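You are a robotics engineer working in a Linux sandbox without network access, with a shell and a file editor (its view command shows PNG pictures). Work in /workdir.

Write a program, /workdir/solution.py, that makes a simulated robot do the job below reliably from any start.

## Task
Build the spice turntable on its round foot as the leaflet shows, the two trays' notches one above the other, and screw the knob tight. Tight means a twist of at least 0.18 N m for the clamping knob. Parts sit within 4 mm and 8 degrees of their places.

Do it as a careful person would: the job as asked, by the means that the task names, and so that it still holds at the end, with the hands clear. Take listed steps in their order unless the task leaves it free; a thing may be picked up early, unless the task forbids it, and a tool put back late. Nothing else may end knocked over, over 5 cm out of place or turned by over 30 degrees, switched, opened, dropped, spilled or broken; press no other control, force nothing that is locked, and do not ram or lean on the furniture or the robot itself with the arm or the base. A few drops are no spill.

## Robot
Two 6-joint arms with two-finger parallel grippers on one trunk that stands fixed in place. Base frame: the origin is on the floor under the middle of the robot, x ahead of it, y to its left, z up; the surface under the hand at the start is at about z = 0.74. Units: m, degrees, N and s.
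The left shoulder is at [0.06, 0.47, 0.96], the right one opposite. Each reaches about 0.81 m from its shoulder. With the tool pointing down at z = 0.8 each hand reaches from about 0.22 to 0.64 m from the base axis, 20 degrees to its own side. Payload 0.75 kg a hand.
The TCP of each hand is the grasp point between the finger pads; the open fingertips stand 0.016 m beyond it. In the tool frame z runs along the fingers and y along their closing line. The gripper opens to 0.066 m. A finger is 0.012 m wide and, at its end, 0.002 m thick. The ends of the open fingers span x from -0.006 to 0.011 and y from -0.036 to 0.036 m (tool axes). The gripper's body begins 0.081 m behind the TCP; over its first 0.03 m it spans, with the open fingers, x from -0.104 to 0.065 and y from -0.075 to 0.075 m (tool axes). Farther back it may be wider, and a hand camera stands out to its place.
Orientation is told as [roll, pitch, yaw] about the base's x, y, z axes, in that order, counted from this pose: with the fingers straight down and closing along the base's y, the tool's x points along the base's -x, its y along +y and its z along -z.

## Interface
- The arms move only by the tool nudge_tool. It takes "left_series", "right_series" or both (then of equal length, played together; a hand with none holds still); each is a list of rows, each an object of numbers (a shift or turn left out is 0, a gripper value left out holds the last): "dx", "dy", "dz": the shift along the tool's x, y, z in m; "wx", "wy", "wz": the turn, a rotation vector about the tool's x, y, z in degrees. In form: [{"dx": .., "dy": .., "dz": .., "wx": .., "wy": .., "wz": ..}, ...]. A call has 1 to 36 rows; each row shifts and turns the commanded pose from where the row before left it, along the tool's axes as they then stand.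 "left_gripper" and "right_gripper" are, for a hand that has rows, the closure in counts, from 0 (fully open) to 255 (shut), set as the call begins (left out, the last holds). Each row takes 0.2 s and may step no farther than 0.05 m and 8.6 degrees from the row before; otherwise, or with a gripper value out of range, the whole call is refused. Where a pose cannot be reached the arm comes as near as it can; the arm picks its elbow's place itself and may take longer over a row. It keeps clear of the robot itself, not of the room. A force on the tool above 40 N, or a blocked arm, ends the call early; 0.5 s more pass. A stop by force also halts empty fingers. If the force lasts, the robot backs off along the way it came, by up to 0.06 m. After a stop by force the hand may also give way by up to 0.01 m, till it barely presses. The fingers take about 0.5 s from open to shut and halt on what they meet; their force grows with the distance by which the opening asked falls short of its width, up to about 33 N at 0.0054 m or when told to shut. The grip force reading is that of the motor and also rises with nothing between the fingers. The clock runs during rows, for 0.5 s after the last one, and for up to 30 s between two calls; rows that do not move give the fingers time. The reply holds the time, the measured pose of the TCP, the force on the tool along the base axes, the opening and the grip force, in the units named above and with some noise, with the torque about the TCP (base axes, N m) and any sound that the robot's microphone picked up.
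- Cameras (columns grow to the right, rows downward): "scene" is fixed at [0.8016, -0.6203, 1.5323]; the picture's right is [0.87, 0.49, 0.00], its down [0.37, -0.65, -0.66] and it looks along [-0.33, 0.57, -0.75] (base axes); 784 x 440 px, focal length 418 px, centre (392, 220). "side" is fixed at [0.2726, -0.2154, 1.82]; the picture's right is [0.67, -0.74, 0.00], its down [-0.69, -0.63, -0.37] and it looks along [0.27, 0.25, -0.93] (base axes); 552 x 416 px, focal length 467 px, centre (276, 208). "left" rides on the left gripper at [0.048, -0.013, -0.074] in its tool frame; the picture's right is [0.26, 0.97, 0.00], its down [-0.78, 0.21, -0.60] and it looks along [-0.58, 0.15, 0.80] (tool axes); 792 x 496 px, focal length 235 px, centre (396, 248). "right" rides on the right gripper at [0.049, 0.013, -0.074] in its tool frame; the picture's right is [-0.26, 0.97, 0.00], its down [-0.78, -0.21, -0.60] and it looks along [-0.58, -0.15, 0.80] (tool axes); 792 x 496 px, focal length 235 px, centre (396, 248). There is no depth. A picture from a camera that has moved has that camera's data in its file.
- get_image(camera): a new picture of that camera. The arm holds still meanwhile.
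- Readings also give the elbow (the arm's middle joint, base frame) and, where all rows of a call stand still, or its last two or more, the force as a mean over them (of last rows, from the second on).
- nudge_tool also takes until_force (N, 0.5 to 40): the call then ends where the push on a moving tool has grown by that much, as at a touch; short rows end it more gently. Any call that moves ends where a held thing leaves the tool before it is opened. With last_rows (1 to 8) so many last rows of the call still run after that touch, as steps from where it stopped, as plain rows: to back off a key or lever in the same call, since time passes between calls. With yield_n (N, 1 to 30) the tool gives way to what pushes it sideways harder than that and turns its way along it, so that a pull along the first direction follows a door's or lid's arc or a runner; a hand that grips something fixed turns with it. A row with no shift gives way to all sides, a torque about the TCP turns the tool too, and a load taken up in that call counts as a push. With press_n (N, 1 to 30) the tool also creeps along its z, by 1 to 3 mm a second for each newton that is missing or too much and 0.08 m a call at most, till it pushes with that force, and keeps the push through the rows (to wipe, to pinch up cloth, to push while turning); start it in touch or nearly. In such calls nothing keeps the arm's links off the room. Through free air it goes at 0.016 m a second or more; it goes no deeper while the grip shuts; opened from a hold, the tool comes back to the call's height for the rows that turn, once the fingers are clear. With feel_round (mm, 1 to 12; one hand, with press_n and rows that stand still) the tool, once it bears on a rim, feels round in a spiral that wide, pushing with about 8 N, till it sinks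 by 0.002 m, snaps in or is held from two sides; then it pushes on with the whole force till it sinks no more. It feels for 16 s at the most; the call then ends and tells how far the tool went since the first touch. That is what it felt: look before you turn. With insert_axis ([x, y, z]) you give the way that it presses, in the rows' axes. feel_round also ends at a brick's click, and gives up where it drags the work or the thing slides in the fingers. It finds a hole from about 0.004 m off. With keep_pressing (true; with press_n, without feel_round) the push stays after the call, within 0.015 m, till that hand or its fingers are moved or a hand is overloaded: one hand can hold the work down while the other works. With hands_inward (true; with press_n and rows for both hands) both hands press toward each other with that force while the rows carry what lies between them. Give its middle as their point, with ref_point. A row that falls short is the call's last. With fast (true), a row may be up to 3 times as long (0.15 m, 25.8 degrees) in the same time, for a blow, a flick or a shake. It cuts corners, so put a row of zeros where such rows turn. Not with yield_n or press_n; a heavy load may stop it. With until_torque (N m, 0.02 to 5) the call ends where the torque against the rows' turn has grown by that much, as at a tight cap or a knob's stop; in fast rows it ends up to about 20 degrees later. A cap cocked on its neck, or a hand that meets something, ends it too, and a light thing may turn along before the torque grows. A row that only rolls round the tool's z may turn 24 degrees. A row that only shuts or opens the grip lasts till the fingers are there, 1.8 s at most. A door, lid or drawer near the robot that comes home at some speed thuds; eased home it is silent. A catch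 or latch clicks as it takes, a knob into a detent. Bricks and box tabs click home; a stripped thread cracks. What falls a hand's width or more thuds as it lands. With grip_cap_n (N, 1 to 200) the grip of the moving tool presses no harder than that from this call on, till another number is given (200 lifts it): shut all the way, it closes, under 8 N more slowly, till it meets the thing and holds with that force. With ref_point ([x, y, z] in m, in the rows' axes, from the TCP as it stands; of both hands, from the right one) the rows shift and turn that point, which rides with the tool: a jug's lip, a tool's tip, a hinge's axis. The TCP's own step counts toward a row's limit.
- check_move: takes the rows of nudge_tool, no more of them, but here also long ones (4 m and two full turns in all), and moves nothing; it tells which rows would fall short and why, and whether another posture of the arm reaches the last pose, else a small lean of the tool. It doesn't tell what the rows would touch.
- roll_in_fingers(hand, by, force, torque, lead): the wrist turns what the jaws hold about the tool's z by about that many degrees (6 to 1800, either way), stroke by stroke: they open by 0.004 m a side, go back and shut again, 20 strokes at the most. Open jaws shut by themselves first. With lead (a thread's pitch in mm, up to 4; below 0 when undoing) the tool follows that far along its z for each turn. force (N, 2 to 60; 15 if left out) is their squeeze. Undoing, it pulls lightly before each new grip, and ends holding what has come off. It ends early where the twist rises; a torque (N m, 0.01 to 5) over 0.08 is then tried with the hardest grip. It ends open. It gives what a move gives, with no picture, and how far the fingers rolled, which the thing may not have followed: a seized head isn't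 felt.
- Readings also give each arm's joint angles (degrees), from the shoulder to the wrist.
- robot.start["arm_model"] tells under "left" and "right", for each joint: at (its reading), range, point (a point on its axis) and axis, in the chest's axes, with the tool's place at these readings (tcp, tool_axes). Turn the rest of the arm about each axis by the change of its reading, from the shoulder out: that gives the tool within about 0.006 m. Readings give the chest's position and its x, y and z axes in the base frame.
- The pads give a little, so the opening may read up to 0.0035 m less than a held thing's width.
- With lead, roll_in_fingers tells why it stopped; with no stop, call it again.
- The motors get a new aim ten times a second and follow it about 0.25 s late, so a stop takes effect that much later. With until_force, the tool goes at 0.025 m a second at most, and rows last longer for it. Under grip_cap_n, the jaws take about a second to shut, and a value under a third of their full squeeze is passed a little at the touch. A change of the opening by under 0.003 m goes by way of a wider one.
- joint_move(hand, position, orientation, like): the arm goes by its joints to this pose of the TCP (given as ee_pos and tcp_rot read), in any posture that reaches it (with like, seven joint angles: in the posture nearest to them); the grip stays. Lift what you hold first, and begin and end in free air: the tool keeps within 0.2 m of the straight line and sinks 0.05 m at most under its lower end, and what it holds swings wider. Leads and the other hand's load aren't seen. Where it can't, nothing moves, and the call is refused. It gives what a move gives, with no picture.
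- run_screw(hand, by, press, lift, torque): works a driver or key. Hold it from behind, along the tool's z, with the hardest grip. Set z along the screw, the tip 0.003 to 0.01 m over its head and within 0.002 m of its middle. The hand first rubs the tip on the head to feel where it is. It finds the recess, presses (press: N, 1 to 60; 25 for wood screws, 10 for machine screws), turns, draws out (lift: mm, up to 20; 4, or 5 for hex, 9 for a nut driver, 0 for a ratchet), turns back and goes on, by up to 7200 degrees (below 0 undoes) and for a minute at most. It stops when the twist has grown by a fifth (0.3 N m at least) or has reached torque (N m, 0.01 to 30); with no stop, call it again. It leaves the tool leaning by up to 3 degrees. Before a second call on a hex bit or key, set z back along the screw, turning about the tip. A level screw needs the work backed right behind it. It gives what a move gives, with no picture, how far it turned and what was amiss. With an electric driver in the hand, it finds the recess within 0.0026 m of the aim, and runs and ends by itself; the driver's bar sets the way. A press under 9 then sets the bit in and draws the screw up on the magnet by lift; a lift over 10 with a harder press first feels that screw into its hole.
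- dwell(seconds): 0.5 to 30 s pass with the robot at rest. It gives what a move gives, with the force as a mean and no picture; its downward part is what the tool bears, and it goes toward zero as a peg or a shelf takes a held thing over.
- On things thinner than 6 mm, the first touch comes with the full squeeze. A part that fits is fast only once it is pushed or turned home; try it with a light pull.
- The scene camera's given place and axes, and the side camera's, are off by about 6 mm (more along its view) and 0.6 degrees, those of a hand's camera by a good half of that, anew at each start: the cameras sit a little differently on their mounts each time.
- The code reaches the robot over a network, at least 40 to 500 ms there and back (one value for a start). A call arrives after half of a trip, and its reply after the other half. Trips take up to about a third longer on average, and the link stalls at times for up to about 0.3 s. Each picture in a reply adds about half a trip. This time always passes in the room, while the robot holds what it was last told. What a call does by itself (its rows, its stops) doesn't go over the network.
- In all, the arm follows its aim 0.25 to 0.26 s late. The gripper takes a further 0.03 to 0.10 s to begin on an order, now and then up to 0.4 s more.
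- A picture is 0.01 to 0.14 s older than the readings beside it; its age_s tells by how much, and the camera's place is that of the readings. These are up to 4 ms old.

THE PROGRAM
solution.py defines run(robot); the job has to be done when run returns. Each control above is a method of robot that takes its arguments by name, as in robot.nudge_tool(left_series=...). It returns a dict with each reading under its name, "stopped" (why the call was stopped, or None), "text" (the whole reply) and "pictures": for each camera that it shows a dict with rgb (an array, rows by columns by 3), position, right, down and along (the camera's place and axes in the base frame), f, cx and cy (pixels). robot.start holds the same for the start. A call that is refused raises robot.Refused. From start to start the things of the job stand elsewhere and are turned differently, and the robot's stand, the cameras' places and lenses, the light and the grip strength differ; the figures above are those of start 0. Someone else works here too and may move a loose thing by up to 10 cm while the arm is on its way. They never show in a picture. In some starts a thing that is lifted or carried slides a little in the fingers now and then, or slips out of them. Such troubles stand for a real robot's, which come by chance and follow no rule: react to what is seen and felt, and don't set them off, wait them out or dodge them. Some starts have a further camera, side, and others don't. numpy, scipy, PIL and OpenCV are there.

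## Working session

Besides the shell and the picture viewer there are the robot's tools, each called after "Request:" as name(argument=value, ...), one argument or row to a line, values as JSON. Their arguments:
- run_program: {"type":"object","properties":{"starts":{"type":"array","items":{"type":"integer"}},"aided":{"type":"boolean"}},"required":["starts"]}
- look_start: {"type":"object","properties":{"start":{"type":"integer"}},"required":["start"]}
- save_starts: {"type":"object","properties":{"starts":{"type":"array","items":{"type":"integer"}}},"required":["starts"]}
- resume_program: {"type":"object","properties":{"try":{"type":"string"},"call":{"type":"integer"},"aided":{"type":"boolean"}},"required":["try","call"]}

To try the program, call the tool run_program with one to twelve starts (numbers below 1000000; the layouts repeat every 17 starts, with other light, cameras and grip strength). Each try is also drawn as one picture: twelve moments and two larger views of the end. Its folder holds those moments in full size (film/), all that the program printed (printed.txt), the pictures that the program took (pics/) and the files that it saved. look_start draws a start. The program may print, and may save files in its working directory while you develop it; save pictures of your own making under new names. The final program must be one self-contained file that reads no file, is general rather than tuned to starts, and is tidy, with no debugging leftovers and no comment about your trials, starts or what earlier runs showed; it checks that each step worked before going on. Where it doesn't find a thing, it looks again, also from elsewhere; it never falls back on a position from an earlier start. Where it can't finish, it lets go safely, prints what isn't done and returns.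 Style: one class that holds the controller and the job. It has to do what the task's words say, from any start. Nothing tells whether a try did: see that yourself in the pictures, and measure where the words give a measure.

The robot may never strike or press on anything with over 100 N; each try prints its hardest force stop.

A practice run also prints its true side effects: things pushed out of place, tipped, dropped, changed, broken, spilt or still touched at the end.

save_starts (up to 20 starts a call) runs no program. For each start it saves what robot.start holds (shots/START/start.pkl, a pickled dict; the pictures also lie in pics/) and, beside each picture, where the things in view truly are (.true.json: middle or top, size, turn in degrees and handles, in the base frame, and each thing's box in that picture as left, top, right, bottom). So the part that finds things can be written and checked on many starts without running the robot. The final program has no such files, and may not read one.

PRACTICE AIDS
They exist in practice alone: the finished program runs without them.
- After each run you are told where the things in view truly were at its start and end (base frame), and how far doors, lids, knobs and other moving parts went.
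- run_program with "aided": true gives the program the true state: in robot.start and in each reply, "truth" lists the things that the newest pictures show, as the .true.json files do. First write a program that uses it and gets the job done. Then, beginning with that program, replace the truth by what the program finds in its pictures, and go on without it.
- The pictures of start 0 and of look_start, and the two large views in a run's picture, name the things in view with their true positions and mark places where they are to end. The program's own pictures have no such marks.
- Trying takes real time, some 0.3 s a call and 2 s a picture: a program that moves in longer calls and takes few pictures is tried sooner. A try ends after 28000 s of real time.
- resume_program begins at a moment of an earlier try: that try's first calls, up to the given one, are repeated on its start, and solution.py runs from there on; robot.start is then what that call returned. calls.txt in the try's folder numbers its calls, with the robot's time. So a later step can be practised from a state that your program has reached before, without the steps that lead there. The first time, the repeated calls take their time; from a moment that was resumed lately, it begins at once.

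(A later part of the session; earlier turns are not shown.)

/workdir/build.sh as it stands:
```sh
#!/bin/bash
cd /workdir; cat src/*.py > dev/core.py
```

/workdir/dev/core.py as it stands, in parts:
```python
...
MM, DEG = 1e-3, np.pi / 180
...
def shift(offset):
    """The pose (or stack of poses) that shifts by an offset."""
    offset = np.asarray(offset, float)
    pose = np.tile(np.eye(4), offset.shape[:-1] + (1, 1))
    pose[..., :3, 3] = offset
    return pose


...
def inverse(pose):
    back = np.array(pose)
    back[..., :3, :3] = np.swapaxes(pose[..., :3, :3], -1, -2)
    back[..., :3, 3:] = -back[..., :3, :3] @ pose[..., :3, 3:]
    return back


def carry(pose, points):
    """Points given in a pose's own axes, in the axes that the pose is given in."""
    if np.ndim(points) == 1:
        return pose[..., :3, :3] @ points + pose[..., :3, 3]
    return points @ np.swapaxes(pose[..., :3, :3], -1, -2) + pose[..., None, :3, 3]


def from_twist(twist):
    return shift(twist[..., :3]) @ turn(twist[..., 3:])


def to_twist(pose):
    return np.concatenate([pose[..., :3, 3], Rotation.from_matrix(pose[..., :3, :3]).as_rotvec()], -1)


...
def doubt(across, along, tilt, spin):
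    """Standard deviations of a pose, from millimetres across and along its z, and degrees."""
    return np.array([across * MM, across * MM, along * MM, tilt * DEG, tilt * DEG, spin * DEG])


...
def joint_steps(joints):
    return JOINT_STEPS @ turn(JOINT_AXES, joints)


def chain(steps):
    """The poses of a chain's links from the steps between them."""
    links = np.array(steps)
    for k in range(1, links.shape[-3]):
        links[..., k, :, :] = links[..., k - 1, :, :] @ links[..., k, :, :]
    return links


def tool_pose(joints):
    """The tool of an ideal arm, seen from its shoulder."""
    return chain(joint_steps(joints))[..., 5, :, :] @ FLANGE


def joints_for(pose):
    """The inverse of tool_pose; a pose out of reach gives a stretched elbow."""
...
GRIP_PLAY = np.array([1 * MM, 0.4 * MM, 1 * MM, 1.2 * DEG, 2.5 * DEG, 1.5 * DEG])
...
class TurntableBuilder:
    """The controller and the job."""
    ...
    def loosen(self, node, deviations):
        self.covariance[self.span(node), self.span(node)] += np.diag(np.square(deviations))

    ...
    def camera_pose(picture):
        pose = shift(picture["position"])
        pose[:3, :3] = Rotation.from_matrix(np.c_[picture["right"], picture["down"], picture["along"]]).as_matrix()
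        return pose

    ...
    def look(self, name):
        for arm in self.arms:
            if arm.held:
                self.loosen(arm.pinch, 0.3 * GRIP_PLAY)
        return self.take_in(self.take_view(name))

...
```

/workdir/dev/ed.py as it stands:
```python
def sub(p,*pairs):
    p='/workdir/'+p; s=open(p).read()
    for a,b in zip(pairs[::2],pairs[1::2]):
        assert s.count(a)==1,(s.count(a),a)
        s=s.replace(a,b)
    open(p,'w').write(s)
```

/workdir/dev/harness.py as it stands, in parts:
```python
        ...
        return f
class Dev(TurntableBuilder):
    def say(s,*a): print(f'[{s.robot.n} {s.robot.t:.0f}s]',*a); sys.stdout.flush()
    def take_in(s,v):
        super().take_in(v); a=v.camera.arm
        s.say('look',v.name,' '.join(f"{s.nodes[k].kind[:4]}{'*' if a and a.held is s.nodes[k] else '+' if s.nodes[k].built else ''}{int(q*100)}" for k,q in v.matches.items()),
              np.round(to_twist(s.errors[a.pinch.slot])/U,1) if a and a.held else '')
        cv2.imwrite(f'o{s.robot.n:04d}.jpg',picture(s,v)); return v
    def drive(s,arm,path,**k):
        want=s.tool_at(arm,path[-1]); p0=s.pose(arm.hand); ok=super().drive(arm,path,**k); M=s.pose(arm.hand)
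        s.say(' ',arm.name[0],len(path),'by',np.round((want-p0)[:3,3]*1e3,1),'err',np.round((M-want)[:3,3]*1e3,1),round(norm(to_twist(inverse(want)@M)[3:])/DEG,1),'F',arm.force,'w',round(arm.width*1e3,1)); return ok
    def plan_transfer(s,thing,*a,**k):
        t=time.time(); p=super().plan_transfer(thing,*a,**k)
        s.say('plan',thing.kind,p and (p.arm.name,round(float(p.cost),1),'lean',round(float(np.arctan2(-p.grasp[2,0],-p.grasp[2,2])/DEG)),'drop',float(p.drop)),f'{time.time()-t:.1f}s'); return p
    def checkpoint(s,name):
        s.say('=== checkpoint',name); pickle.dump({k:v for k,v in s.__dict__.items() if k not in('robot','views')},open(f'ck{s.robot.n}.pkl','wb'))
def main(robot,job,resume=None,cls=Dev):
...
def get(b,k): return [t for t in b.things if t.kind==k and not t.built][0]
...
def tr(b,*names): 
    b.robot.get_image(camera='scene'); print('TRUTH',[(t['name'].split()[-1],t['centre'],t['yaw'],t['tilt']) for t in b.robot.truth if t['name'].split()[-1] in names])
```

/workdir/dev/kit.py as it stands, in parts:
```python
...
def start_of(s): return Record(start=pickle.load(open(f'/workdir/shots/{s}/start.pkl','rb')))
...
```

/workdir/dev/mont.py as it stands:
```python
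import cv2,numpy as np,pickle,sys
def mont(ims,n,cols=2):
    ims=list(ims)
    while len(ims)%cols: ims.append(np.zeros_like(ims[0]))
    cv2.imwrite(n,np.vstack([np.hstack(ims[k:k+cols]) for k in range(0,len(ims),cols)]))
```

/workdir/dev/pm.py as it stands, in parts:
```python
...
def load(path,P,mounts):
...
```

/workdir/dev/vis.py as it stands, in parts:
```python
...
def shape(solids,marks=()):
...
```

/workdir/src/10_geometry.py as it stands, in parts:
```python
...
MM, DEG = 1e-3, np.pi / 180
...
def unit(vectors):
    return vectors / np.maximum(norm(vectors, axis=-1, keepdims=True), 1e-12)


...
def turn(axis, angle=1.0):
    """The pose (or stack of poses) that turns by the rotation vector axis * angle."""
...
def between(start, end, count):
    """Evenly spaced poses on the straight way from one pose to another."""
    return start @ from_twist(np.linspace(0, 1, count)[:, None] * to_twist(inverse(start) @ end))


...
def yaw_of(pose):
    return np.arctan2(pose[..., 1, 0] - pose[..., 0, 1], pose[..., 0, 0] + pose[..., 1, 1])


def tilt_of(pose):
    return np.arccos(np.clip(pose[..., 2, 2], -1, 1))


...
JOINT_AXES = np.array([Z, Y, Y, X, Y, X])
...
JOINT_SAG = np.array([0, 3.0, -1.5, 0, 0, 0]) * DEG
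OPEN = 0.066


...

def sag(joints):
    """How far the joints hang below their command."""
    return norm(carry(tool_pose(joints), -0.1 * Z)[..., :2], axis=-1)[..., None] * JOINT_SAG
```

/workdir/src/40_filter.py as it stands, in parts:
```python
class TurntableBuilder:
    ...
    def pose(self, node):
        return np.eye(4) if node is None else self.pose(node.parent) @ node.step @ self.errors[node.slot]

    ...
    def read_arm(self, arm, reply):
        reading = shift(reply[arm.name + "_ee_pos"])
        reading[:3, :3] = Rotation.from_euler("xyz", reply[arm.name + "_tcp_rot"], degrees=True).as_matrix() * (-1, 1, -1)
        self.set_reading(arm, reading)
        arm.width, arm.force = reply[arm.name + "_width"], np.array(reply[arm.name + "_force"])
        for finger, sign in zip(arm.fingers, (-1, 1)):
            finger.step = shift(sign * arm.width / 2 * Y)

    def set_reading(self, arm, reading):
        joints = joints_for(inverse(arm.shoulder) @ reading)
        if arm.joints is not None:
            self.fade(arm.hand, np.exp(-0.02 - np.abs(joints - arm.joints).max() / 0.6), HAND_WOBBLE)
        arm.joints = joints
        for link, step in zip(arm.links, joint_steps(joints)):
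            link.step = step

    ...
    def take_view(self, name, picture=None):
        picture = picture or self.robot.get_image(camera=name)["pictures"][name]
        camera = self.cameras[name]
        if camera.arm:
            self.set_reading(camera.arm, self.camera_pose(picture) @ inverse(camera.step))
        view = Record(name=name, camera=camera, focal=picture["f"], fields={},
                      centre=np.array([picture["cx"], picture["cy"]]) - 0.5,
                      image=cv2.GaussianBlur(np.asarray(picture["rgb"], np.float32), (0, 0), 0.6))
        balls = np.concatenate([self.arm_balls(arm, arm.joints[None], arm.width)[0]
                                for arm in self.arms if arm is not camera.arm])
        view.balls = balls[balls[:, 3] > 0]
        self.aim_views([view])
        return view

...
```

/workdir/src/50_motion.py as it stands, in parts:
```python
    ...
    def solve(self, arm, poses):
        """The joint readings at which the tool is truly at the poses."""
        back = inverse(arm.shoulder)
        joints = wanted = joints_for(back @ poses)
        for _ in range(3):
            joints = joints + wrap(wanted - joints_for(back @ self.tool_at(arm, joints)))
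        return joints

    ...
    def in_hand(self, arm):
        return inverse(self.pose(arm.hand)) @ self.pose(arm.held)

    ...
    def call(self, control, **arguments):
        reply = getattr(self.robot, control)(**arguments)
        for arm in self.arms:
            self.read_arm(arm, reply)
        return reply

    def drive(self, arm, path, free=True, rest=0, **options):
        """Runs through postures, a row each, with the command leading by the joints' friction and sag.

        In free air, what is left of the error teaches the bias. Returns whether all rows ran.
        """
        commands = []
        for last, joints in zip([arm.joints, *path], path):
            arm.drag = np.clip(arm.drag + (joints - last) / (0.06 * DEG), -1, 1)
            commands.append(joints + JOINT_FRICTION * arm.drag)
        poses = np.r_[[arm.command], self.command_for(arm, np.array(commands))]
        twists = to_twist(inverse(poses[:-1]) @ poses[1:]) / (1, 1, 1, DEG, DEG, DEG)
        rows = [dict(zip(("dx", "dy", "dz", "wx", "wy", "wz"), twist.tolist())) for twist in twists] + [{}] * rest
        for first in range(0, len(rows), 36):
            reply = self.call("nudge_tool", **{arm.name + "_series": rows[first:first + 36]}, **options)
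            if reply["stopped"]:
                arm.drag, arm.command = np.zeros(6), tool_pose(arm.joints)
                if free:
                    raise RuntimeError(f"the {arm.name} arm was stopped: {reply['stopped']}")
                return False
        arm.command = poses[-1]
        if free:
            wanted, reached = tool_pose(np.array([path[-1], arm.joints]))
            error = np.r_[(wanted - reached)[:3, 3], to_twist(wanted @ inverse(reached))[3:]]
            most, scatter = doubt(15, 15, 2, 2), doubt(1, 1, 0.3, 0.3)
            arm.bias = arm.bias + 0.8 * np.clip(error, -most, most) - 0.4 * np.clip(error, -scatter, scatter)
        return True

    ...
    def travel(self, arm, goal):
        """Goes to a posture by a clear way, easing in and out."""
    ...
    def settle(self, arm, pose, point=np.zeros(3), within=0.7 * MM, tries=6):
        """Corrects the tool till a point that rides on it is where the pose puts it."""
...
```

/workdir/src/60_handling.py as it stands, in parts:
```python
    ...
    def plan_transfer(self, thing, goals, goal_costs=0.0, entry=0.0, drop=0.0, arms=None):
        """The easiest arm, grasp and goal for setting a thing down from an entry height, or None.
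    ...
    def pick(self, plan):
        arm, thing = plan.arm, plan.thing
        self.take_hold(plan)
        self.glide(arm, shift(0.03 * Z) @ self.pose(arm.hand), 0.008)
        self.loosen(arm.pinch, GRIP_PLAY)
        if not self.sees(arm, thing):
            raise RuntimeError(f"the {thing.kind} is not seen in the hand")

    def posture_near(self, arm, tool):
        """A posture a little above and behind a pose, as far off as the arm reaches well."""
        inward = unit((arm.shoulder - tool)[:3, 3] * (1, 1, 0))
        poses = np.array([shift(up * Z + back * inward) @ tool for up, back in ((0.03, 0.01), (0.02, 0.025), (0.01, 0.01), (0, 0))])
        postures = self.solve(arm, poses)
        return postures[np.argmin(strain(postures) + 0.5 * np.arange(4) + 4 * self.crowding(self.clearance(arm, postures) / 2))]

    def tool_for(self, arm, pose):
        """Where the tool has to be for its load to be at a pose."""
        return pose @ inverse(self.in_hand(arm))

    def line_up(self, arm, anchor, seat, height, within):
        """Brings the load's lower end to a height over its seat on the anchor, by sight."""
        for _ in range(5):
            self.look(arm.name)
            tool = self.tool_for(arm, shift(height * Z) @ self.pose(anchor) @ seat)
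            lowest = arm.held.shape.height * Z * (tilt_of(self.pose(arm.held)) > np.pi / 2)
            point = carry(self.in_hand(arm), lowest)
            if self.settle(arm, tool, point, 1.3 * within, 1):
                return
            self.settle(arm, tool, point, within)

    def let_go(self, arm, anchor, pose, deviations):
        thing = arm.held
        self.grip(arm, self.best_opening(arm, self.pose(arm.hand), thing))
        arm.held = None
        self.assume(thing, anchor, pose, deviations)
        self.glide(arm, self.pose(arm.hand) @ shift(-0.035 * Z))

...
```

```bash
cd /workdir && cat > dev/t4.py <<'E'
from kit import *
def calls(d):
    f=open(f'/workdir/runs/{d}/calls.pkl','rb'); out=[]
    try:
        while 1: out.append(pickle.load(f))
    except EOFError: return out
if __name__=='__main__':
  C=calls('015_start8'); last=None
  st=start_of(8).start
  def rd(r):
    M=shift(r['left_ee_pos']); M[:3,:3]=Rotation.from_euler('xyz',r['left_tcp_rot'],degrees=True).as_matrix()*(-1,1,-1); return M
  m0=inverse(rd(st))@TurntableBuilder.camera_pose(st['pictures']['left']); print(m0[:3,3]*1e3)
  for n,k,a,r in C:
    if k=='get_image' and a['camera']=='left':
        p=r['pictures']['left']; M=TurntableBuilder.camera_pose(p)@inverse(m0)
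        print(n,np.round((M-rd(last))[:3,3]*1e3,2),np.round(to_twist(inverse(rd(last))@M)[3:]/DEG,2), p.get('age_s'))
        if n==53: print(r.keys(),p, last['text'][:600])
    elif 'left_ee_pos' in r: last=r
E
python dev/t4.py
```

```text
[ 47.94 -13.15 -74.15]
2 [0.33 0.29 0.05] [0.03 0.08 0.07] 0.025
7 [ 1.06  0.33 -0.08] [0.01 0.04 0.05] 0.048
11 [ 0.97  0.44 -0.37] [0.05 0.18 0.15] 0.055
17 [ 0.9   0.34 -0.35] [0.1  0.04 0.03] 0.047
27 [ 1.11  0.36 -0.04] [-0.    0.03 -0.01] 0.052
30 [ 1.23  0.67 -0.16] [ 0.03  0.09 -0.04] 0.03
34 [0.19 0.16 0.14] [ 0.07  0.08 -0.04] 0.056
37 [-0.04  0.12  0.14] [-0.    0.04 -0.01] 0.048
42 [ 0.27 -0.08  0.11] [0.03 0.06 0.03] 0.026
44 [ 0.08 -0.12  0.02] [0.09 0.04 0.02] 0.052
46 [ 0.31  0.54 -0.12] [0.01 0.06 0.03] 0.052
53 [ 0.84  0.32 -0.03] [ 0.02  0.02 -0.01] 0.027
dict_keys(['stopped', 'text', 'taken', 'truth', 'pictures']) {'position': array([0.29, 0.05, 0.88]), 'right': array([ 0.91,  0.42, -0.01]), 'down': array([ 0.31, -0.65,  0.69]), 'along': array([ 0.28, -0.63, -0.72]), 'f': 235.4, 'cx': 396.0, 'cy': 248.0, 'age_s': 0.027, 'rgb': None} t: 68.9
left_ee_pos: [0.3178, -0.0075, 0.8095]
left_tcp_rot: [1.0, -7.1, -79.9]
left_force: [-2.8, 1.9, -0.6]
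left_torque: [-0.02, -0.03, 0.05]
left_width: 0.0432
left_finger_force: 33.0
left_joint angles: [61.2, 43.0, 0.0, 72.9, 1.5, 57.1, -19.5]
left_elbow: [0.18, 0.2531, 1.1393]
right_ee_pos: [0.3253, -0.3572, 0.9755]
right_tcp_rot: [2.2, -12.0, 30.9]
right_force: [-0.4, -0.3, -0.1]
right_torque: [-0.04, -0.02, -0.02]
right_width: 0.0659
right_finger_force: 0.0
right_joint angles: [20.0, -18.1, 0.0, 126.2, 5.1, 60.7, -13.3]
right_elbow: [0.0259, -0.482, 1.2639]
left joints allow a turn abou
61 [0.94 0.54 0.03] [ 0.04 -0.   -0.03] 0.057
67 [ 0.64  0.61 -0.09] [0.05 0.04 0.07] 0.039
69 [ 0.72  0.6  -0.1 ] [ 0.05  0.05 -0.02] 0.047
78 [ 0.72  0.6  -0.3 ] [0.05 0.07 0.  ] 0.033
80 [0.9  0.45 0.15] [0.08 0.1  0.07] 0.035
82 [ 0.92  0.32 -0.19] [0.01 0.08 0.  ] 0.036
84 [0.84 0.8  0.02] [0.09 0.04 0.01] 0.046
88 [0.47 0.52 0.35] [-0.01  0.02 -0.03] 0.056
92 [ 0.81  0.25 -0.22] [-0.01 -0.03 -0.02] 0.051
94 [ 0.47  0.08 -0.24] [0.07 0.03 0.05] 0.036
102 [ 0.63  0.23 -0.61] [0.05 0.09 0.01] 0.029
104 [ 0.81  0.5  -0.34] [0.01 0.1  0.01] 0.024
106 [ 1.03  0.04 -0.4 ] [0.06 0.02 0.02] 0.038
114 [ 1.07  0.22 -0.38] [0.06 0.08 0.01] 0.042
116 [ 1.07  0.1  -0.04] [ 0.03 -0.    0.04] 0.047
124 [ 1.04  0.15 -0.29] [ 0.04 -0.01  0.05] 0.042
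129 [ 0.7   0.06 -0.55] [ 0.04  0.06 -0.06] 0.052
138 [ 0.98  0.18 -0.18] [0.04 0.07 0.05] 0.04
140 [ 1.17  0.2  -0.4 ] [0.06 0.08 0.04] 0.049
142 [ 1.13 -0.09 -0.27] [ 0.07  0.08 -0.01] 0.048
144 [ 1.21  0.04 -0.25] [0.06 0.02 0.  ] 0.05
148 [ 0.59  0.54 -0.27] [ 0.2   0.08 -0.01] 0.026
```

```bash
cd /workdir && python - <<'E'
import sys; sys.path.insert(0,'dev')
from ed import sub
sub('src/40_filter.py','''        if camera.arm:
            self.set_reading(camera.arm, self.camera_pose(picture) @ inverse(camera.step))
''','',
'''        self.set_reading(arm, reading)
        arm.width, arm.force = reply[arm.name + "_width"], np.array(reply[arm.name + "_force"])
        for finger, sign in zip(arm.fingers, (-1, 1)):
            finger.step = shift(sign * arm.width / 2 * Y)

    def set_reading(self, arm, reading):
''','',
'''        arm.joints = joints
''','''        arm.joints, arm.width, arm.force = joints, reply[arm.name + "_width"], np.array(reply[arm.name + "_force"])
        for finger, sign in zip(arm.fingers, (-1, 1)):
            finger.step = shift(sign * arm.width / 2 * Y)
''')
sub('dev/harness.py',"""' '.join(f"{s.nodes[k].kind[:4]}{'*' if a and a.held is s.nodes[k] else '+' if s.nodes[k].built else ''}{int(q*100)}" for k,q in v.matches.items()),""",
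"""' '.join(f"{s.nodes[k].kind[:4]}{'*' if a and a.held is s.nodes[k] else '+' if s.nodes[k].built else ''}{int(q*100)}" for k,q in v.matches.items() if q<.4 or s.nodes[k].built or (a and a.held is s.nodes[k])),""")
E
./build.sh; cat > solution.py <<'E'
import sys;sys.path.insert(0,'/workdir/dev')
from harness import *
def off(b,t,anchor,z): return np.round((inverse(shift(b.pose(anchor)[:3,3]+z*Z))@b.pose(t))[:3,3]*1e3,1),np.round(b.pose(t)[:2,2]/DEG,1)
def job(b):
    a=b.arms[0]; t=a.held; foot=[t for t in b.things if t.kind=='foot'][0]
    b.look('left'); print('OFF',off(b,t,foot,.04))
    r=b.call('nudge_tool',left_series=[{}],press_n=8,feel_round=3,insert_axis=(-b.pose(a.hand)[2,:3]).tolist())
    b.look('left'); print('OFF',off(b,t,foot,.04),a.force); tr(b,'foot','bearing')
    r=b.call('nudge_tool',left_series=[{}]*10,press_n=20,insert_axis=(-b.pose(a.hand)[2,:3]).tolist())
    b.look('left'); print('OFF',off(b,t,foot,.04),a.force); tr(b,'foot','bearing')
def run(robot): main(robot,job,'/workdir/runs/015_start8/ck76.pkl')
E
```

```text
(no output)
```

Request:
resume_program(
  try="015_start8",
  call=76,
  aided=true,
)

```text
start 8: the program ran to its end; ended at 110 s after 7 calls; force stops 0; side effects: sc bearing is still touched; picture: runs/016_start8/film.png
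truly, at the start (base frame, m): turntable foot middle [0.398, 0.026, 0.763], turned 14.0 degrees; ball bearing middle [0.431, 0.18, 0.76], turned -3.0 degrees; turntable pole middle [0.622, 0.055, 0.855], turned 35.0 degrees; tray support middle [0.375, 0.282, 0.753], turned 79.0 degrees; tray divider middle [0.48, 0.355, 0.771], turned 0.0 degrees; tray divider middle [0.48, 0.41, 0.771], turned 0.0 degrees; turntable tray middle [0.645, 0.33, 0.765], turned -90.0 degrees; spacer tube middle [0.502, 0.206, 0.782], turned -177.0 degrees; tray support middle [0.536, -0.132, 0.765], turned 118.0 degrees; tray divider middle [0.48, -0.335, 0.771], turned 0.0 degrees; tray divider middle [0.48, -0.39, 0.771], turned 0.0 degrees; turntable tray middle [0.694, -0.339, 0.765], turned -178.0 degrees; top collar middle [0.65, -0.134, 0.76], turned 25.0 degrees; clamping knob middle [0.387, -0.154, 0.752], turned 118.0 degrees; parts board middle [0.595, 0.295, 0.754], turned -90.0 degrees; parts board middle [0.595, -0.275, 0.764], turned -90.0 degrees
truly, at the end (base frame, m): turntable foot middle [0.312, -0.015, 0.763], turned 12.0 degrees; ball bearing middle [0.316, -0.023, 0.794], turned -83.0 degrees; turntable pole middle [0.622, 0.055, 0.855], turned 35.0 degrees; tray support middle [0.375, 0.282, 0.753], turned 79.0 degrees; tray divider middle [0.48, 0.355, 0.771], turned 0.0 degrees; tray divider middle [0.48, 0.41, 0.771], turned 0.0 degrees; turntable tray middle [0.645, 0.33, 0.765], turned -90.0 degrees; spacer tube middle [0.502, 0.206, 0.782], turned -177.0 degrees; tray support middle [0.536, -0.132, 0.765], turned 118.0 degrees; tray divider middle [0.48, -0.335, 0.771], turned 0.0 degrees; tray divider middle [0.48, -0.39, 0.771], turned 0.0 degrees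; turntable tray middle [0.694, -0.339, 0.765], turned -178.0 degrees; top collar middle [0.65, -0.134, 0.76], turned 25.0 degrees; clamping knob middle [0.387, -0.154, 0.752], turned 118.0 degrees; parts board middle [0.595, -0.275, 0.764], turned -90.0 degrees; parts board middle [0.595, 0.295, 0.754], turned -90.0 degrees
```

```bash
cd /workdir && W=600 ./o; ls runs/016*
```

```text
[1 0s] look left bear*90 foot+88 [0.1 -0.1 -0.6 0.1 0.6 0.5]
OFF (array([1.2, 0.7, 10.6]), array([-0. , -0.2]))
 !! 2 nudge_tool None ['the left tool went since the first touch: [-0.0013, 0.0001, -0.0005]']
[3 106s] look left foot+85 bear*91 [-0.1 -0. -0.7 0.3 2.3 0.2]
OFF (array([4.2, -7.5, 6.9]), array([-1.1, 1.1])) [2.4 -4.8 6.9]
TRUTH [('foot', [0.312, -0.015, 0.763], 12.0, 0), ('bearing', [0.316, -0.022, 0.794], -81.0, 2)]
[6 110s] look left foot+88 bear*94 [0.2 -0. -5. 1. 4.8 -0.1]
OFF (array([4.2, -7.7, 7.2]), array([-0.1, -0.3])) [0.2 2.8 17.3]
TRUTH [('foot', [0.312, -0.015, 0.763], 12.0, 0), ('bearing', [0.316, -0.023, 0.794], -83.0, 1)]
real 30 cpu 1
calls.pkl
calls.txt
film
film.png
o0001.jpg
o0003.jpg
o0006.jpg
out.txt
pics
printed.txt
solution.py
```

```bash
cd /workdir && cat > dev/t5.py <<'E'
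from t4 import *
C=calls('015_start8'); st=start_of(8).start; SH=shift((.06,.47,.96))
def rd(r):
    M=shift(r['left_ee_pos']); M[:3,:3]=Rotation.from_euler('xyz',r['left_tcp_rot'],degrees=True).as_matrix()*(-1,1,-1); return inverse(SH)@M
D=[];Rel=np.eye(4)
for n,k,a,r in C:
    if 'left_series' in a:
        for row in a['left_series']:
            Rel=Rel@from_twist(np.array([row.get(c,0) for c in('dx','dy','dz','wx','wy','wz')])*(1,1,1,DEG,DEG,DEG))
        M=rd(r); q=joints_for(M); L=chain(joint_steps(q)); ax=np.einsum('ijk,ik->ij',L[:,:3,:3],JOINT_AXES)
        tau=np.sum(ax*(np.cross(M[:3,3]-L[:,:3,3],r['left_force'])+r['left_torque']),1)
        lev=[np.sum(ax*np.cross(p-L[:,:3,3],-Z),1)*(np.arange(6)<=j) for p,j in ((L[2,:3,3],1),(L[3,:3,3],2),(M[:3,3],5),(carry(M,X*.1-Z*.1),5))]
        D.append((n,Rel,q,tau,np.array(lev)))
from scipy.optimize import least_squares
R=np.array([d[1] for d in D]); Q=np.array([d[2] for d in D]); T=np.array([d[3] for d in D]); LV=np.array([d[4] for d in D]); M0=rd(st)
def res(p):
    dq=joints_for(M0@from_twist(p[:6])@R)-Q
    return (dq*p[6:12]+T+np.einsum('ijk,j->ik',LV,p[12:16])+p[16:22]).ravel()
s=least_squares(res,np.r_[np.zeros(6),43,265,227,10,37,10,np.zeros(10)],loss='soft_l1',f_scale=.1,x_scale='jac')
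print(s.x[:6]/doubt(1,1,1,1),s.x[6:12],s.x[12:]); print(res(s.x).reshape(-1,6).std(0),T.std(0))
for d,r in zip(D,res(s.x).reshape(-1,6)):
    if 45<=d[0]<=60: print(d[0],d[3],r)
E
python dev/t5.py
```

```text
[ 0.96 -3.97 -7.03  0.91 -0.62  0.35] [59.64 52.87 92.68 48.05 11.31  3.06] [-4.47  6.24  0.45 -2.27  0.33 -0.66 -0.72  0.32 -0.1   0.01]
[0.46 1.62 0.84 0.22 0.59 0.05] [0.89 2.14 1.32 0.47 0.58 0.05]
45 [ 0.2   0.69  1.41  0.08  0.79 -0.02] [-0.32  0.65  0.8   0.07  0.87  0.  ]
47 [ 0.05  1.08  1.77  0.03  0.99 -0.04] [-0.42  1.21  0.5   0.04  1.08 -0.01]
48 [ 0.27  0.31  1.08  0.11  0.74 -0.01] [-0.08  0.33 -0.11  0.05  0.88  0.02]
49 [-0.12  0.28  0.65 -0.03  0.42  0.01] [-0.37  0.31 -0.63 -0.14  0.61  0.04]
50 [ 0.34  0.83  0.87  0.11  0.38 -0.04] [ 0.17  0.85 -0.45 -0.07  0.59 -0.  ]
51 [ 0.21  0.27  0.78  0.06  0.5  -0.02] [ 0.14  0.28 -0.55 -0.18  0.71  0.01]
52 [-0.8   0.75  1.14 -0.26  0.58 -0.05] [-0.74  0.55  0.22 -0.57  0.71 -0.02]
54 [ 0.    0.54 -0.46  0.03 -0.54  0.02] [ 0.08 -0.74  0.43 -0.27 -0.49  0.03]
55 [-0.78  0.55 -0.74 -0.24 -0.77 -0.01] [-0.59 -0.79 -0.14 -0.19 -0.71  0.01]
56 [-0.02  0.8  -0.78 -0.06 -0.87 -0.06] [ 0.2  -0.43 -1.18  0.09 -0.68 -0.04]
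57 [-0.58  1.31  0.48 -0.2  -0.08 -0.04] [-0.33  0.11 -1.01 -0.22  0.09 -0.01]
58 [-0.26  1.75  1.14 -0.11  0.23 -0.02] [ 0.02  0.51  0.07 -0.34  0.36  0.01]
59 [ 0.33  0.59 -0.08  0.1  -0.32 -0.03] [ 0.52 -0.58  0.54  0.12 -0.25 -0.02]
60 [ 0.51 -0.09 -0.94  0.19 -0.68  0.03] [ 0.47 -1.11 -0.58  0.27 -0.59  0.02]
```

```bash
cd /workdir && cat >> dev/t5.py <<'E'
print()
C0=tool_pose(joints_for(M0)-sag(joints_for(M0))); DQ=joints_for(C0@R)-Q
for a,bs in((15,(19,21,24,26)),(76,(77,79,81,83,85)),(136,(137,139,141,143,145))):
    i=[d[0] for d in D].index(a)
    for n in bs:
        j=[d[0] for d in D].index(n); print(n,np.round((DQ[j]-DQ[i])/DEG,2),np.round(T[j],2))
E
python dev/t5.py | tail -15
```

```text
19 [-3.3  -1.42 -1.   -0.65  0.69 -0.49] [ 3.36  3.27 -0.05  1.03 -1.2   0.12]
21 [-3.29 -1.11 -1.33 -1.28  0.5   0.17] [ 4.41  2.87  1.25  1.32 -0.18  0.01]
24 [-2.56 -1.17 -1.04 -1.05 -0.23  0.12] [ 3.21  2.95  1.64  1.03  0.15 -0.06]
26 [-0.13  0.32 -0.75  0.49  0.82 -0.14] [-0.   -1.24 -1.35 -0.2  -0.43 -0.1 ]
77 [-0.17  1.44  0.86  0.01 -0.21 -0.3 ] [ 0.82 -1.79 -0.64  0.32  0.21 -0.03]
79 [-0.16  1.87  0.88  0.43 -0.07 -0.85] [-0.01 -3.85 -1.59  0.07  0.12 -0.01]
81 [-0.11  2.04  1.18  0.19 -0.65 -0.68] [ 0.   -5.69 -1.67  0.06  0.85  0.03]
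83 [-0.16  2.8   0.97  0.22 -0.4  -0.34] [ 0.71 -7.71 -2.27  0.22  1.04 -0.05]
85 [-0.02  0.89  0.97  0.14 -0.14 -0.34] [ 0.6  -2.99 -1.36  0.29 -0.02 -0.03]
137 [ 0.21  1.17  0.38 -0.22 -0.4   0.22] [ 0.15  0.16  0.19  0.1   0.12 -0.01]
139 [-0.01  1.34  0.45 -0.17 -0.38  0.67] [ 0.32 -0.9  -0.32 -0.03  0.25 -0.08]
141 [ 0.23  3.28  1.72  1.72 -0.6   0.44] [-0.55 -9.68 -6.05 -2.18  0.07 -0.28]
143 [ 1.16  3.65  2.29  2.35 -0.64  0.86] [ -1.14 -11.94  -7.56  -2.84   0.18  -0.28]
145 [ 0.27  1.15 -0.03  0.14 -0.53 -0.05] [-0.19  0.14  0.79  0.1   0.54 -0.13]
```

```bash
cd /workdir && python - <<'E'
import sys; sys.path.insert(0,'dev')
from ed import sub
sub('src/10_geometry.py','''OPEN = 0.066
''','''JOINT_STIFFNESS = np.array([65, 265, 227, 65, 60, 25])
OPEN = 0.066
''','''def sag(joints):''','''def give(joints, point, force):
    """How far the command must lead for a point that rides on the tool to push with a force."""
    links = chain(joint_steps(joints))
    levers = carry(tool_pose(joints), point)[..., None, :] - links[..., :3, 3]
    axes = np.einsum("...ijk,ik->...ij", links[..., :3, :3], JOINT_AXES)
    return np.sum(axes * np.cross(levers, force[..., None, :]), -1) / JOINT_STIFFNESS


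def sag(joints):''')
open('src/60_handling.py','a').write('''
    def lowest_point(self, arm):
        """The middle of the load's lower end, in the tool's axes."""
        return carry(self.in_hand(arm), arm.held.shape.height * Z * (tilt_of(self.pose(arm.held)) > np.pi / 2))

    def guide(self, arm, *stages):
        """Leads the load through stages in touch with the work. Each is a pose, a push and a number of rows."""
        tools, pushes = [self.pose(arm.hand)], [arm.push]
        for pose, push, rows in stages:
            tools.extend(between(tools[-1], self.tool_for(arm, pose), rows + 1)[1:])
            pushes.extend(np.linspace(pushes[-1], push, rows + 1)[1:])
        path = self.solve(arm, np.array(tools))
        path += arm.joints - path[0]
        self.drive(arm, (path + give(path, self.lowest_point(arm), np.array(pushes)))[1:], free=False)
        arm.push = pushes[-1]
''')
sub('src/50_motion.py','''        commands = []
''','''        commands, arm.push = [], np.zeros(3)
''')
sub('dev/harness.py','''        s.say(' ',arm.name[0]''','''        if s.loud or not k.get('free',True): s.say(' ',arm.name[0]''','''1)); return ok''','''1))
        return ok''','''class Dev(TurntableBuilder):
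''','''class Dev(TurntableBuilder):
    loud=False
''')
E
./build.sh; cat > solution.py <<'E'
import sys;sys.path.insert(0,'/workdir/dev')
from harness import *
def off(b,t,anchor,z): return np.round(np.r_[(inverse(shift(b.pose(anchor)[:3,3]+z*Z))@b.pose(t))[:3,3]*1e3,b.pose(t)[:2,2]/DEG],1)
def job(b):
    a=b.arms[0]; t=a.held; foot=[t for t in b.things if t.kind=='foot'][0]; a.push=np.zeros(3)
    b.look('left'); G=shift(b.pose(foot)[:3,3]+.04*Z)@turn(Z,yaw_of(b.pose(t))); u=-unit((G-a.shoulder)[:3,3]*(1,1,0)); v=np.cross(Z,u)
    b.say=lambda *x:None
    for eu,ev in((0,0),(0,1.5),(1.5,-1.5),(-1.5,1.5),(0,-2.5),(0,3)):
        E=shift((eu*u+ev*v)*MM)@G
        def at(du,z,th): M=E.copy(); M[:3,:3]=turn(v,th*DEG)[:3,:3]@M[:3,:3]; return shift((du*u+z*Z)*MM)@M
        b.settle(a,b.tool_for(a,at(-3,12,8)),b.lowest_point(a),.6*MM); b.look('left'); print('start',eu,ev,off(b,t,foot,.04))
        b.guide(a,(at(-3,6,8),-2*Z,4)); print('   ',off(b,t,foot,.04),a.force)
        b.guide(a,(at(0,6,8),-2*Z+3*u,3)); print('   ',off(b,t,foot,.04),a.force)
        b.guide(a,(at(0,3,0),-3*Z+3*u,5),(at(0,0,0),-5*Z,3)); b.look('left'); print('   ',off(b,t,foot,.04),a.force); tr(b,'bearing')
        b.guide(a,(at(0,0,0),0*Z,1),(at(0,15,0),0*Z,4)); b.loosen(a.pinch,GRIP_PLAY); b.look('left'); print('   up',off(b,t,foot,.04),a.force)
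def run(robot): main(robot,job,'/workdir/runs/015_start8/ck76.pkl')
E
```

```text
(no output)
```

Request:
resume_program(
  try="015_start8",
  call=76,
  aided=true,
)

```text
start 8: the program ran to its end; ended at 159 s after 76 calls; force stops 0; side effects: sc bearing is still touched; picture: runs/017_start8/film.png
truly, at the start (base frame, m): turntable foot middle [0.398, 0.026, 0.763], turned 14.0 degrees; ball bearing middle [0.431, 0.18, 0.76], turned -3.0 degrees; turntable pole middle [0.622, 0.055, 0.855], turned 35.0 degrees; tray support middle [0.375, 0.282, 0.753], turned 79.0 degrees; tray divider middle [0.48, 0.355, 0.771], turned 0.0 degrees; tray divider middle [0.48, 0.41, 0.771], turned 0.0 degrees; turntable tray middle [0.645, 0.33, 0.765], turned -90.0 degrees; spacer tube middle [0.502, 0.206, 0.782], turned -177.0 degrees; tray support middle [0.536, -0.132, 0.765], turned 118.0 degrees; tray divider middle [0.48, -0.335, 0.771], turned 0.0 degrees; tray divider middle [0.48, -0.39, 0.771], turned 0.0 degrees; turntable tray middle [0.694, -0.339, 0.765], turned -178.0 degrees; top collar middle [0.65, -0.134, 0.76], turned 25.0 degrees; clamping knob middle [0.387, -0.154, 0.752], turned 118.0 degrees; parts board middle [0.595, 0.295, 0.754], turned -90.0 degrees; parts board middle [0.595, -0.275, 0.764], turned -90.0 degrees
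truly, at the end (base frame, m): turntable foot middle [0.312, -0.015, 0.763], turned 12.0 degrees; ball bearing middle [0.31, -0.017, 0.801], turned -83.0 degrees; turntable pole middle [0.622, 0.055, 0.855], turned 35.0 degrees; tray support middle [0.375, 0.282, 0.753], turned 79.0 degrees; tray divider middle [0.48, 0.355, 0.771], turned 0.0 degrees; tray divider middle [0.48, 0.41, 0.771], turned 0.0 degrees; turntable tray middle [0.645, 0.33, 0.765], turned -90.0 degrees; spacer tube middle [0.502, 0.206, 0.782], turned -177.0 degrees; tray support middle [0.536, -0.132, 0.765], turned 118.0 degrees; tray divider middle [0.48, -0.335, 0.771], turned 0.0 degrees; tray divider middle [0.48, -0.39, 0.771], turned 0.0 degrees; turntable tray middle [0.694, -0.339, 0.765], turned -178.0 degrees; top collar middle [0.65, -0.134, 0.76], turned 25.0 degrees; clamping knob middle [0.387, -0.154, 0.752], turned 118.0 degrees; parts board middle [0.595, -0.275, 0.764], turned -90.0 degrees; parts board middle [0.595, 0.295, 0.754], turned -90.0 degrees
```

```bash
cd /workdir && W=300 ./o
```

```text
[1 0s] look left bear*89 foot+87 pole37 [0.1 -0.1 -0.6 0.1 0.7 0.5]
start 0 0 [1.7 -2.9 12.6 -3.8 7.1]
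 [0.9 -1.5 6.3 -3.8 7.1] [-0.4 -0.3 -0.7]
 [-0.8 0.8 4.1 -3.5 7.1] [3.8 -8.2 0.9]
 [-0.6 0.5 1.1 0.6 -0.7] [-2.3 4.6 4.2]
TRUTH [('bearing', [0.311, -0.015, 0.788], -81.0, 0)]
 up [0.4 0.3 14.6 0. -0.9] [0.4 -0.8 -2.8]
start 0 1.5 [0.7 -2.9 11.8 -3.6 6.9]
 [0.9 -2. 7.2 -3.9 7.3] [0.3 -0.3 0.2]
 [-0.8 0.7 4.6 -3.6 7.] [2.8 -3.8 2.4]
 [-0.3 -0.1 1.4 -0. 0.2] [-1.2 3.8 2.9]
TRUTH [('bearing', [0.312, -0.015, 0.788], -81.0, 1)]
 up [0.1 0.4 15.3 -0.2 -0.3] [0.1 0.4 -3.3]
start 1.5 -1.5 [3.3 -1.8 13.9 -3.9 7.3]
 [1.7 -0.9 7.6 -3.9 7.3] [-0.2 0.6 5.]
 [-0.1 1.1 4.8 -3.7 7.2] [3.2 -8. 1.4]
 [0.4 -0. 1.2 0.1 -0.6] [-0.7 0.9 4.6]
TRUTH [('bearing', [0.312, -0.015, 0.788], -82.0, 0)]
 up [-0.6 2. 11.3 0.3 -0.9] [1.2 -0.6 -2.9]
start -1.5 1.5 [-0.2 -4.9 12.8 -3.5 6.9]
 [-0.2 -4.6 8.3 -3.5 7.1] [-1.2 1.9 4.2]
 [-0.9 0.8 4.4 -3.2 6.7] [1. -3. 3.9]
 [-0. -0.3 1.2 0.3 -0.9] [-2.8 8.1 5.]
TRUTH [('bearing', [0.312, -0.016, 0.788], -82.0, 0)]
 up [0.4 -2. 15.1 0.1 -0.6] [0.3 -0.8 -2.9]
start 0 -2.5 [3.5 -1.4 11.5 -3.6 7.3]
 [3.5 -1.7 8.7 -3.6 7.4] [-0.9 -0.7 2.]
 [1.3 -0.1 7.7 -3.5 7.1] [-0.3 -2.6 4.9]
 [0.6 0.1 1.1 0.3 -0.7] [-1.8 4.2 5.1]
TRUTH [('bearing', [0.312, -0.015, 0.788], -83.0, 0)]
 up [2.4 0.5 15.3 0.2 -0.7] [-0.4 -0.6 -2.1]
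start 0 3 [-1.2 -3. 11.4 -3.7 7.1]
 [-1.1 -3.4 8.3 -3.6 6.8] [-0.9 4.1 4.1]
 [-1.7 -2.1 8.2 -3.6 7.1] [4.3 -3.9 2.9]
 [-0.7 -0.1 1.1 0.2 -0.8] [-2.8 5.4 5.9]
TRUTH [('bearing', [0.311, -0.015, 0.788], -83.0, 0)]
 up [-1.6 -1.5 13.9 0.1 -0.8] [0.8 -0.3 -3.4]
real 131 cpu 5
```

```bash
cd /workdir && python - <<'E'
import sys; sys.path.insert(0,'dev')
from ed import sub
sub('src/60_handling.py','''    def line_up(self, arm, anchor, seat, height, within):
        """Brings the load's lower end to a height over its seat on the anchor, by sight."""
        for _ in range(5):
            self.look(arm.name)
            tool = self.tool_for(arm, shift(height * Z) @ self.pose(anchor) @ seat)
            lowest = arm.held.shape.height * Z * (tilt_of(self.pose(arm.held)) > np.pi / 2)
            point = carry(self.in_hand(arm), lowest)
            if self.settle(arm, tool, point, 1.3 * within, 1):
                return
            self.settle(arm, tool, point, within)
''','''    def line_up(self, arm, anchor, place, within):
        """Brings the load to a place given in the anchor's axes, by sight."""
        for _ in range(4):
            self.look(arm.name)
            tool, point = self.tool_for(arm, self.pose(anchor) @ place), self.lowest_point(arm)
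            near = norm(carry(tool - self.pose(arm.hand), point)) < 6 * MM
            if self.settle(arm, tool, point, within if near else 2 * within) and near:
                return
''')
open('src/60_handling.py','a').write('''
    def ease_in(self, arm, anchor, seat, entry, radius):
        """Sets the load into a round hole: tipped, its low edge finds the wall, then it is righted."""
        inward = unit((arm.shoulder - self.pose(anchor))[:3, 3] * (1, 1, 0))

        def at(back, height, tip):
            goal = self.pose(anchor) @ seat
            pivot = shift(carry(goal @ inverse(self.in_hand(arm)), self.lowest_point(arm)))
            return shift(height * Z - back * inward) @ pivot @ turn(np.cross(Z, inward), tip) @ inverse(pivot) @ goal

        tip, back = 8 * DEG, 1.2 * MM + 0.07 * radius
        self.travel(arm, self.posture_near(arm, self.tool_for(arm, at(back, entry + 0.012, tip))))
        self.line_up(arm, anchor, inverse(self.pose(anchor)) @ at(back, entry + radius * tip + 4 * MM, tip), 0.9 * MM)
        self.guide(arm, (at(back, entry, tip), -2 * Z, 4), (at(0, entry, tip), 3 * inward - 2 * Z, 3),
                   (at(0, entry - MM, tip), 3 * inward - 2 * Z, 2), (at(0, entry - 3 * MM, 0), 2 * inward - 3 * Z, 5),
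                   (at(0, entry - 6 * MM, 0), -4 * Z, 3))
''')
E
./build.sh; cat > solution.py <<'E'
import sys;sys.path.insert(0,'/workdir/dev')
from harness import *
def off(b,t,anchor,z): return np.round(np.r_[(inverse(shift(b.pose(anchor)[:3,3]+z*Z))@b.pose(t))[:3,3]*1e3,b.pose(t)[:2,2]/DEG,yaw_of(b.pose(t))/DEG],1)
def job(b):
    a=b.arms[0]; t=a.held; foot=[t for t in b.things if t.kind=='foot'][0]; a.push=np.zeros(3)
    b.look('left'); seat=inverse(b.pose(foot))@shift(b.pose(foot)[:3,3]+.04*Z)@turn(Z,yaw_of(b.pose(t)))
    b.ease_in(a,foot,seat,.006,.022); print(off(b,t,foot,.04)); b.guide(a,(b.pose(t),-12*Z,3)); print(off(b,t,foot,.04)); b.guide(a,(b.pose(t),-2*Z,2))
    b.let_go(a,foot,b.pose(t),doubt(.5,1,1,.1)); t.built=True; b.look(a.name); print(off(b,t,foot,.04)); tr(b,'bearing'); b.checkpoint('bearing')
    t=get(b,'pole'); p=b.plan_transfer(t,b.pose(foot)@shift(.0214*Z)@turn(Z,np.arange(24)*15*DEG),entry=.035); a=p.arm
    seat=inverse(b.pose(foot))@p.goal; b.pick(p); b.checkpoint('pole held')
    for k in range(4):
        b.ease_in(a,foot,seat,.035,.01); print(off(b,t,foot,.0214)); 
        if k<3: b.guide(a,(b.pose(t),0*Z,1),(shift(.02*Z)@b.pose(t),0*Z,4))
    b.guide(a,(b.pose(foot)@seat,-3*Z,10)); print(off(b,t,foot,.0214)); b.guide(a,(b.pose(t),-12*Z,3)); print(off(b,t,foot,.0214)); b.guide(a,(b.pose(t),-2*Z,2)); b.look(a.name); print(off(b,t,foot,.0214))
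    b.let_go(a,foot,b.pose(t),doubt(.5,1,1,3)); t.built=True; b.look(a.name); print(off(b,t,foot,.0214)); tr(b,'foot','pole'); b.checkpoint('pole')
def run(robot): main(robot,job,'/workdir/runs/015_start8/ck76.pkl')
E
```

```text
(no output)
```

Request:
resume_program(
  try="015_start8",
  call=76,
  aided=true,
)

```text
start 8: the program ran to its end; ended at 177 s after 75 calls; force stops 0; side effects: none; picture: runs/018_start8/film.png
truly, at the start (base frame, m): turntable foot middle [0.398, 0.026, 0.763], turned 14.0 degrees; ball bearing middle [0.431, 0.18, 0.76], turned -3.0 degrees; turntable pole middle [0.622, 0.055, 0.855], turned 35.0 degrees; tray support middle [0.375, 0.282, 0.753], turned 79.0 degrees; tray divider middle [0.48, 0.355, 0.771], turned 0.0 degrees; tray divider middle [0.48, 0.41, 0.771], turned 0.0 degrees; turntable tray middle [0.645, 0.33, 0.765], turned -90.0 degrees; spacer tube middle [0.502, 0.206, 0.782], turned -177.0 degrees; tray support middle [0.536, -0.132, 0.765], turned 118.0 degrees; tray divider middle [0.48, -0.335, 0.771], turned 0.0 degrees; tray divider middle [0.48, -0.39, 0.771], turned 0.0 degrees; turntable tray middle [0.694, -0.339, 0.765], turned -178.0 degrees; top collar middle [0.65, -0.134, 0.76], turned 25.0 degrees; clamping knob middle [0.387, -0.154, 0.752], turned 118.0 degrees; parts board middle [0.595, 0.295, 0.754], turned -90.0 degrees; parts board middle [0.595, -0.275, 0.764], turned -90.0 degrees
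truly, at the end (base frame, m): turntable foot middle [0.312, -0.015, 0.763], turned 12.0 degrees; ball bearing middle [0.312, -0.015, 0.788], turned -78.0 degrees; turntable pole middle [0.312, -0.015, 0.877], turned -20.0 degrees; tray support middle [0.375, 0.282, 0.753], turned 79.0 degrees; tray divider middle [0.48, 0.355, 0.771], turned 0.0 degrees; tray divider middle [0.48, 0.41, 0.771], turned 0.0 degrees; turntable tray middle [0.645, 0.33, 0.765], turned -90.0 degrees; spacer tube middle [0.502, 0.206, 0.782], turned -177.0 degrees; tray support middle [0.536, -0.132, 0.765], turned 118.0 degrees; tray divider middle [0.48, -0.335, 0.771], turned 0.0 degrees; tray divider middle [0.48, -0.39, 0.771], turned 0.0 degrees; turntable tray middle [0.694, -0.339, 0.765], turned -178.0 degrees; top collar middle [0.65, -0.134, 0.76], turned 25.0 degrees; clamping knob middle [0.387, -0.154, 0.752], turned 118.0 degrees; parts board middle [0.595, -0.275, 0.764], turned -90.0 degrees
```

```bash
cd /workdir && W=300 ./o; tail -3 runs/018*/calls.txt | cut -c1-150
```

```text
[1 0s] look left bear*89 foot+87 pole37 [0.1 -0.1 -0.6 0.1 0.7 0.5]
[3 90s] look left bear*86 foot+85 [0. -0.1 -0.5 0. 0.5 0.6]
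[6 92s] look left foot+87 bear*91 supp8 [0. -0.1 -0.5 0. 0.8 0.6]
[7 97s] l 17 by [-1.9 2.6 -19.2] err [0.9 -2.5 7.5] 0.8 F [-1.9 5. 4.2] w 43.2
[-0.8 0.4 1.4 0.3 0. -78.9]
[8 98s] l 3 by [-4.8 8.8 -18.1] err [5.1 -8.7 18.] 2.9 F [1.6 -1.6 14.2] w 43.2
[-0.5 0.4 1.3 0.1 0.3 -79.]
[9 99s] l 2 by [-0.8 1.4 -3.1] err [0.3 -1.5 2.9] 0.3 F [-1.2 1.9 -1.3] w 43.2
[12 101s] look left foot+90 bear+85 
[-0.7 -0.1 0.9 0.8 -0.5 -79.1]
TRUTH [('bearing', [0.311, -0.015, 0.788], -81.0, 0)]
[13 101s] === checkpoint bearing
[13 101s] plan pole ('left', 0.4, 'lean', 40, 'drop', 0.0) 1.6s
[16 108s] look left divi0 
[18 110s] look left divi0 
[24 115s] look left pole*82 divi0 [-0.7 0.2 0.5 0.4 -0.4 0.3]
[26 117s] look left pole*84 divi0 [-0.8 0.2 0.6 0.6 -0.3 0.5]
[26 117s] === checkpoint pole held
[28 121s] look left pole*86 divi29 [-0.8 0.2 0.6 0.8 -0. 0.5]
[31 123s] look left pole*88 divi30 foot+68 [-0.8 0.2 0.5 0.8 -0. 0.5]
[35 130s] l 17 by [9.8 -17.6 -16.2] err [0.4 2.3 -0.1] 0.7 F [-0.8 1.3 -0.6] w 15.5
[-2.7 8. 21.8 0.7 -1.3 -18.3]
[36 132s] l 5 by [-0. 0. 20.] err [-1.1 -0.6 -3.] 0.6 F [-0.1 -0.1 -3.] w 15.5
[38 133s] look left pole*82 divi29 [-0.9 0.2 0.7 -0.2 -1.9 1.2]
[42 137s] look left pole*88 divi31 foot+84 [-0.9 0.2 0.7 -0.2 -2.2 1.2]
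[46 144s] l 17 by [9.9 -18.3 -16.7] err [-0.2 0.5 3.3] 0.2 F [0. -0.1 -0.4] w 15.5
[-1.6 4.5 25.3 0.2 -0.7 -18.5]
[47 145s] l 5 by [-0. 0. 20.] err [-0.1 -0.4 -1.6] 0.1 F [0.4 0. -3.7] w 15.5
[49 147s] look left pole*75 divi33 [-0.6 0.2 0.9 0.6 -2. 0.5]
[51 149s] look left pole*74 divi36 foot+85 [-0.4 0.2 1. 0.5 -2.1 0.2]
[55 155s] l 17 by [9.4 -17.9 -16.4] err [-0.8 0.8 -0.7] 0.5 F [-0.5 -0.2 -1.3] w 15.5
[-3.7 5.8 21.3 0.7 -1.1 -18.4]
[56 157s] l 5 by [-0. 0. 20.] err [0.3 -0.2 -2.7] 0.3 F [1.4 0. -3.1] w 15.5
[58 159s] look left pole*70 divi28 [-0.3 0.2 0.8 -0.4 -2.5 0.7]
[61 161s] look left pole*74 divi32 foot+84 [-0.1 0.2 0.9 -0.6 -3.1 0.7]
[67 169s] l 17 by [9.9 -17.7 -15.9] err [-0.1 0.9 -0.3] 0.4 F [-0.6 0.9 -1.7] w 15.5
[-1.9 6.6 21.7 0.3 -1.3 -18.8]
[68 172s] l 10 by [0.1 -1.3 -26.8] err [1.5 -2.8 8.9] 0.8 F [0.5 0.7 7.9] w 15.4
[1. -1.5 3.7 -0.1 0. -18.7]
[69 173s] l 3 by [-2.6 6.3 -20.5] err [2.2 -6.2 20.6] 2.8 F [0.2 0.8 13.2] w 15.4
[1.1 -1.5 3.8 -0.3 0.1 -19.1]
[70 174s] l 2 by [-0.4 1. -3.5] err [-0.3 -1.7 5.6] 0.8 F [-0.9 2. -2.5] w 15.4
[71 174s] look left pole*69 foot+83 bear+74 divi29 [0.2 0.1 1.1 -0.3 -3.1 0.4]
[0. -0.7 5.8 -0.3 -0.4 -19.6]
[74 177s] look left pole+68 foot+90 bear+86 divi38 
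[0.1 -0.7 4.8 -0. 1.1 -17.9]
TRUTH [('foot', [0.312, -0.015, 0.763], 12.0, 0), ('pole', [0.312, -0.015, 0.877], -20.0, 0)]
[75 177s] === checkpoint pole
real 100 cpu 7
149 176.8 s nudge_tool
150 176.9 s get_image
151 177.3 s get_image
```

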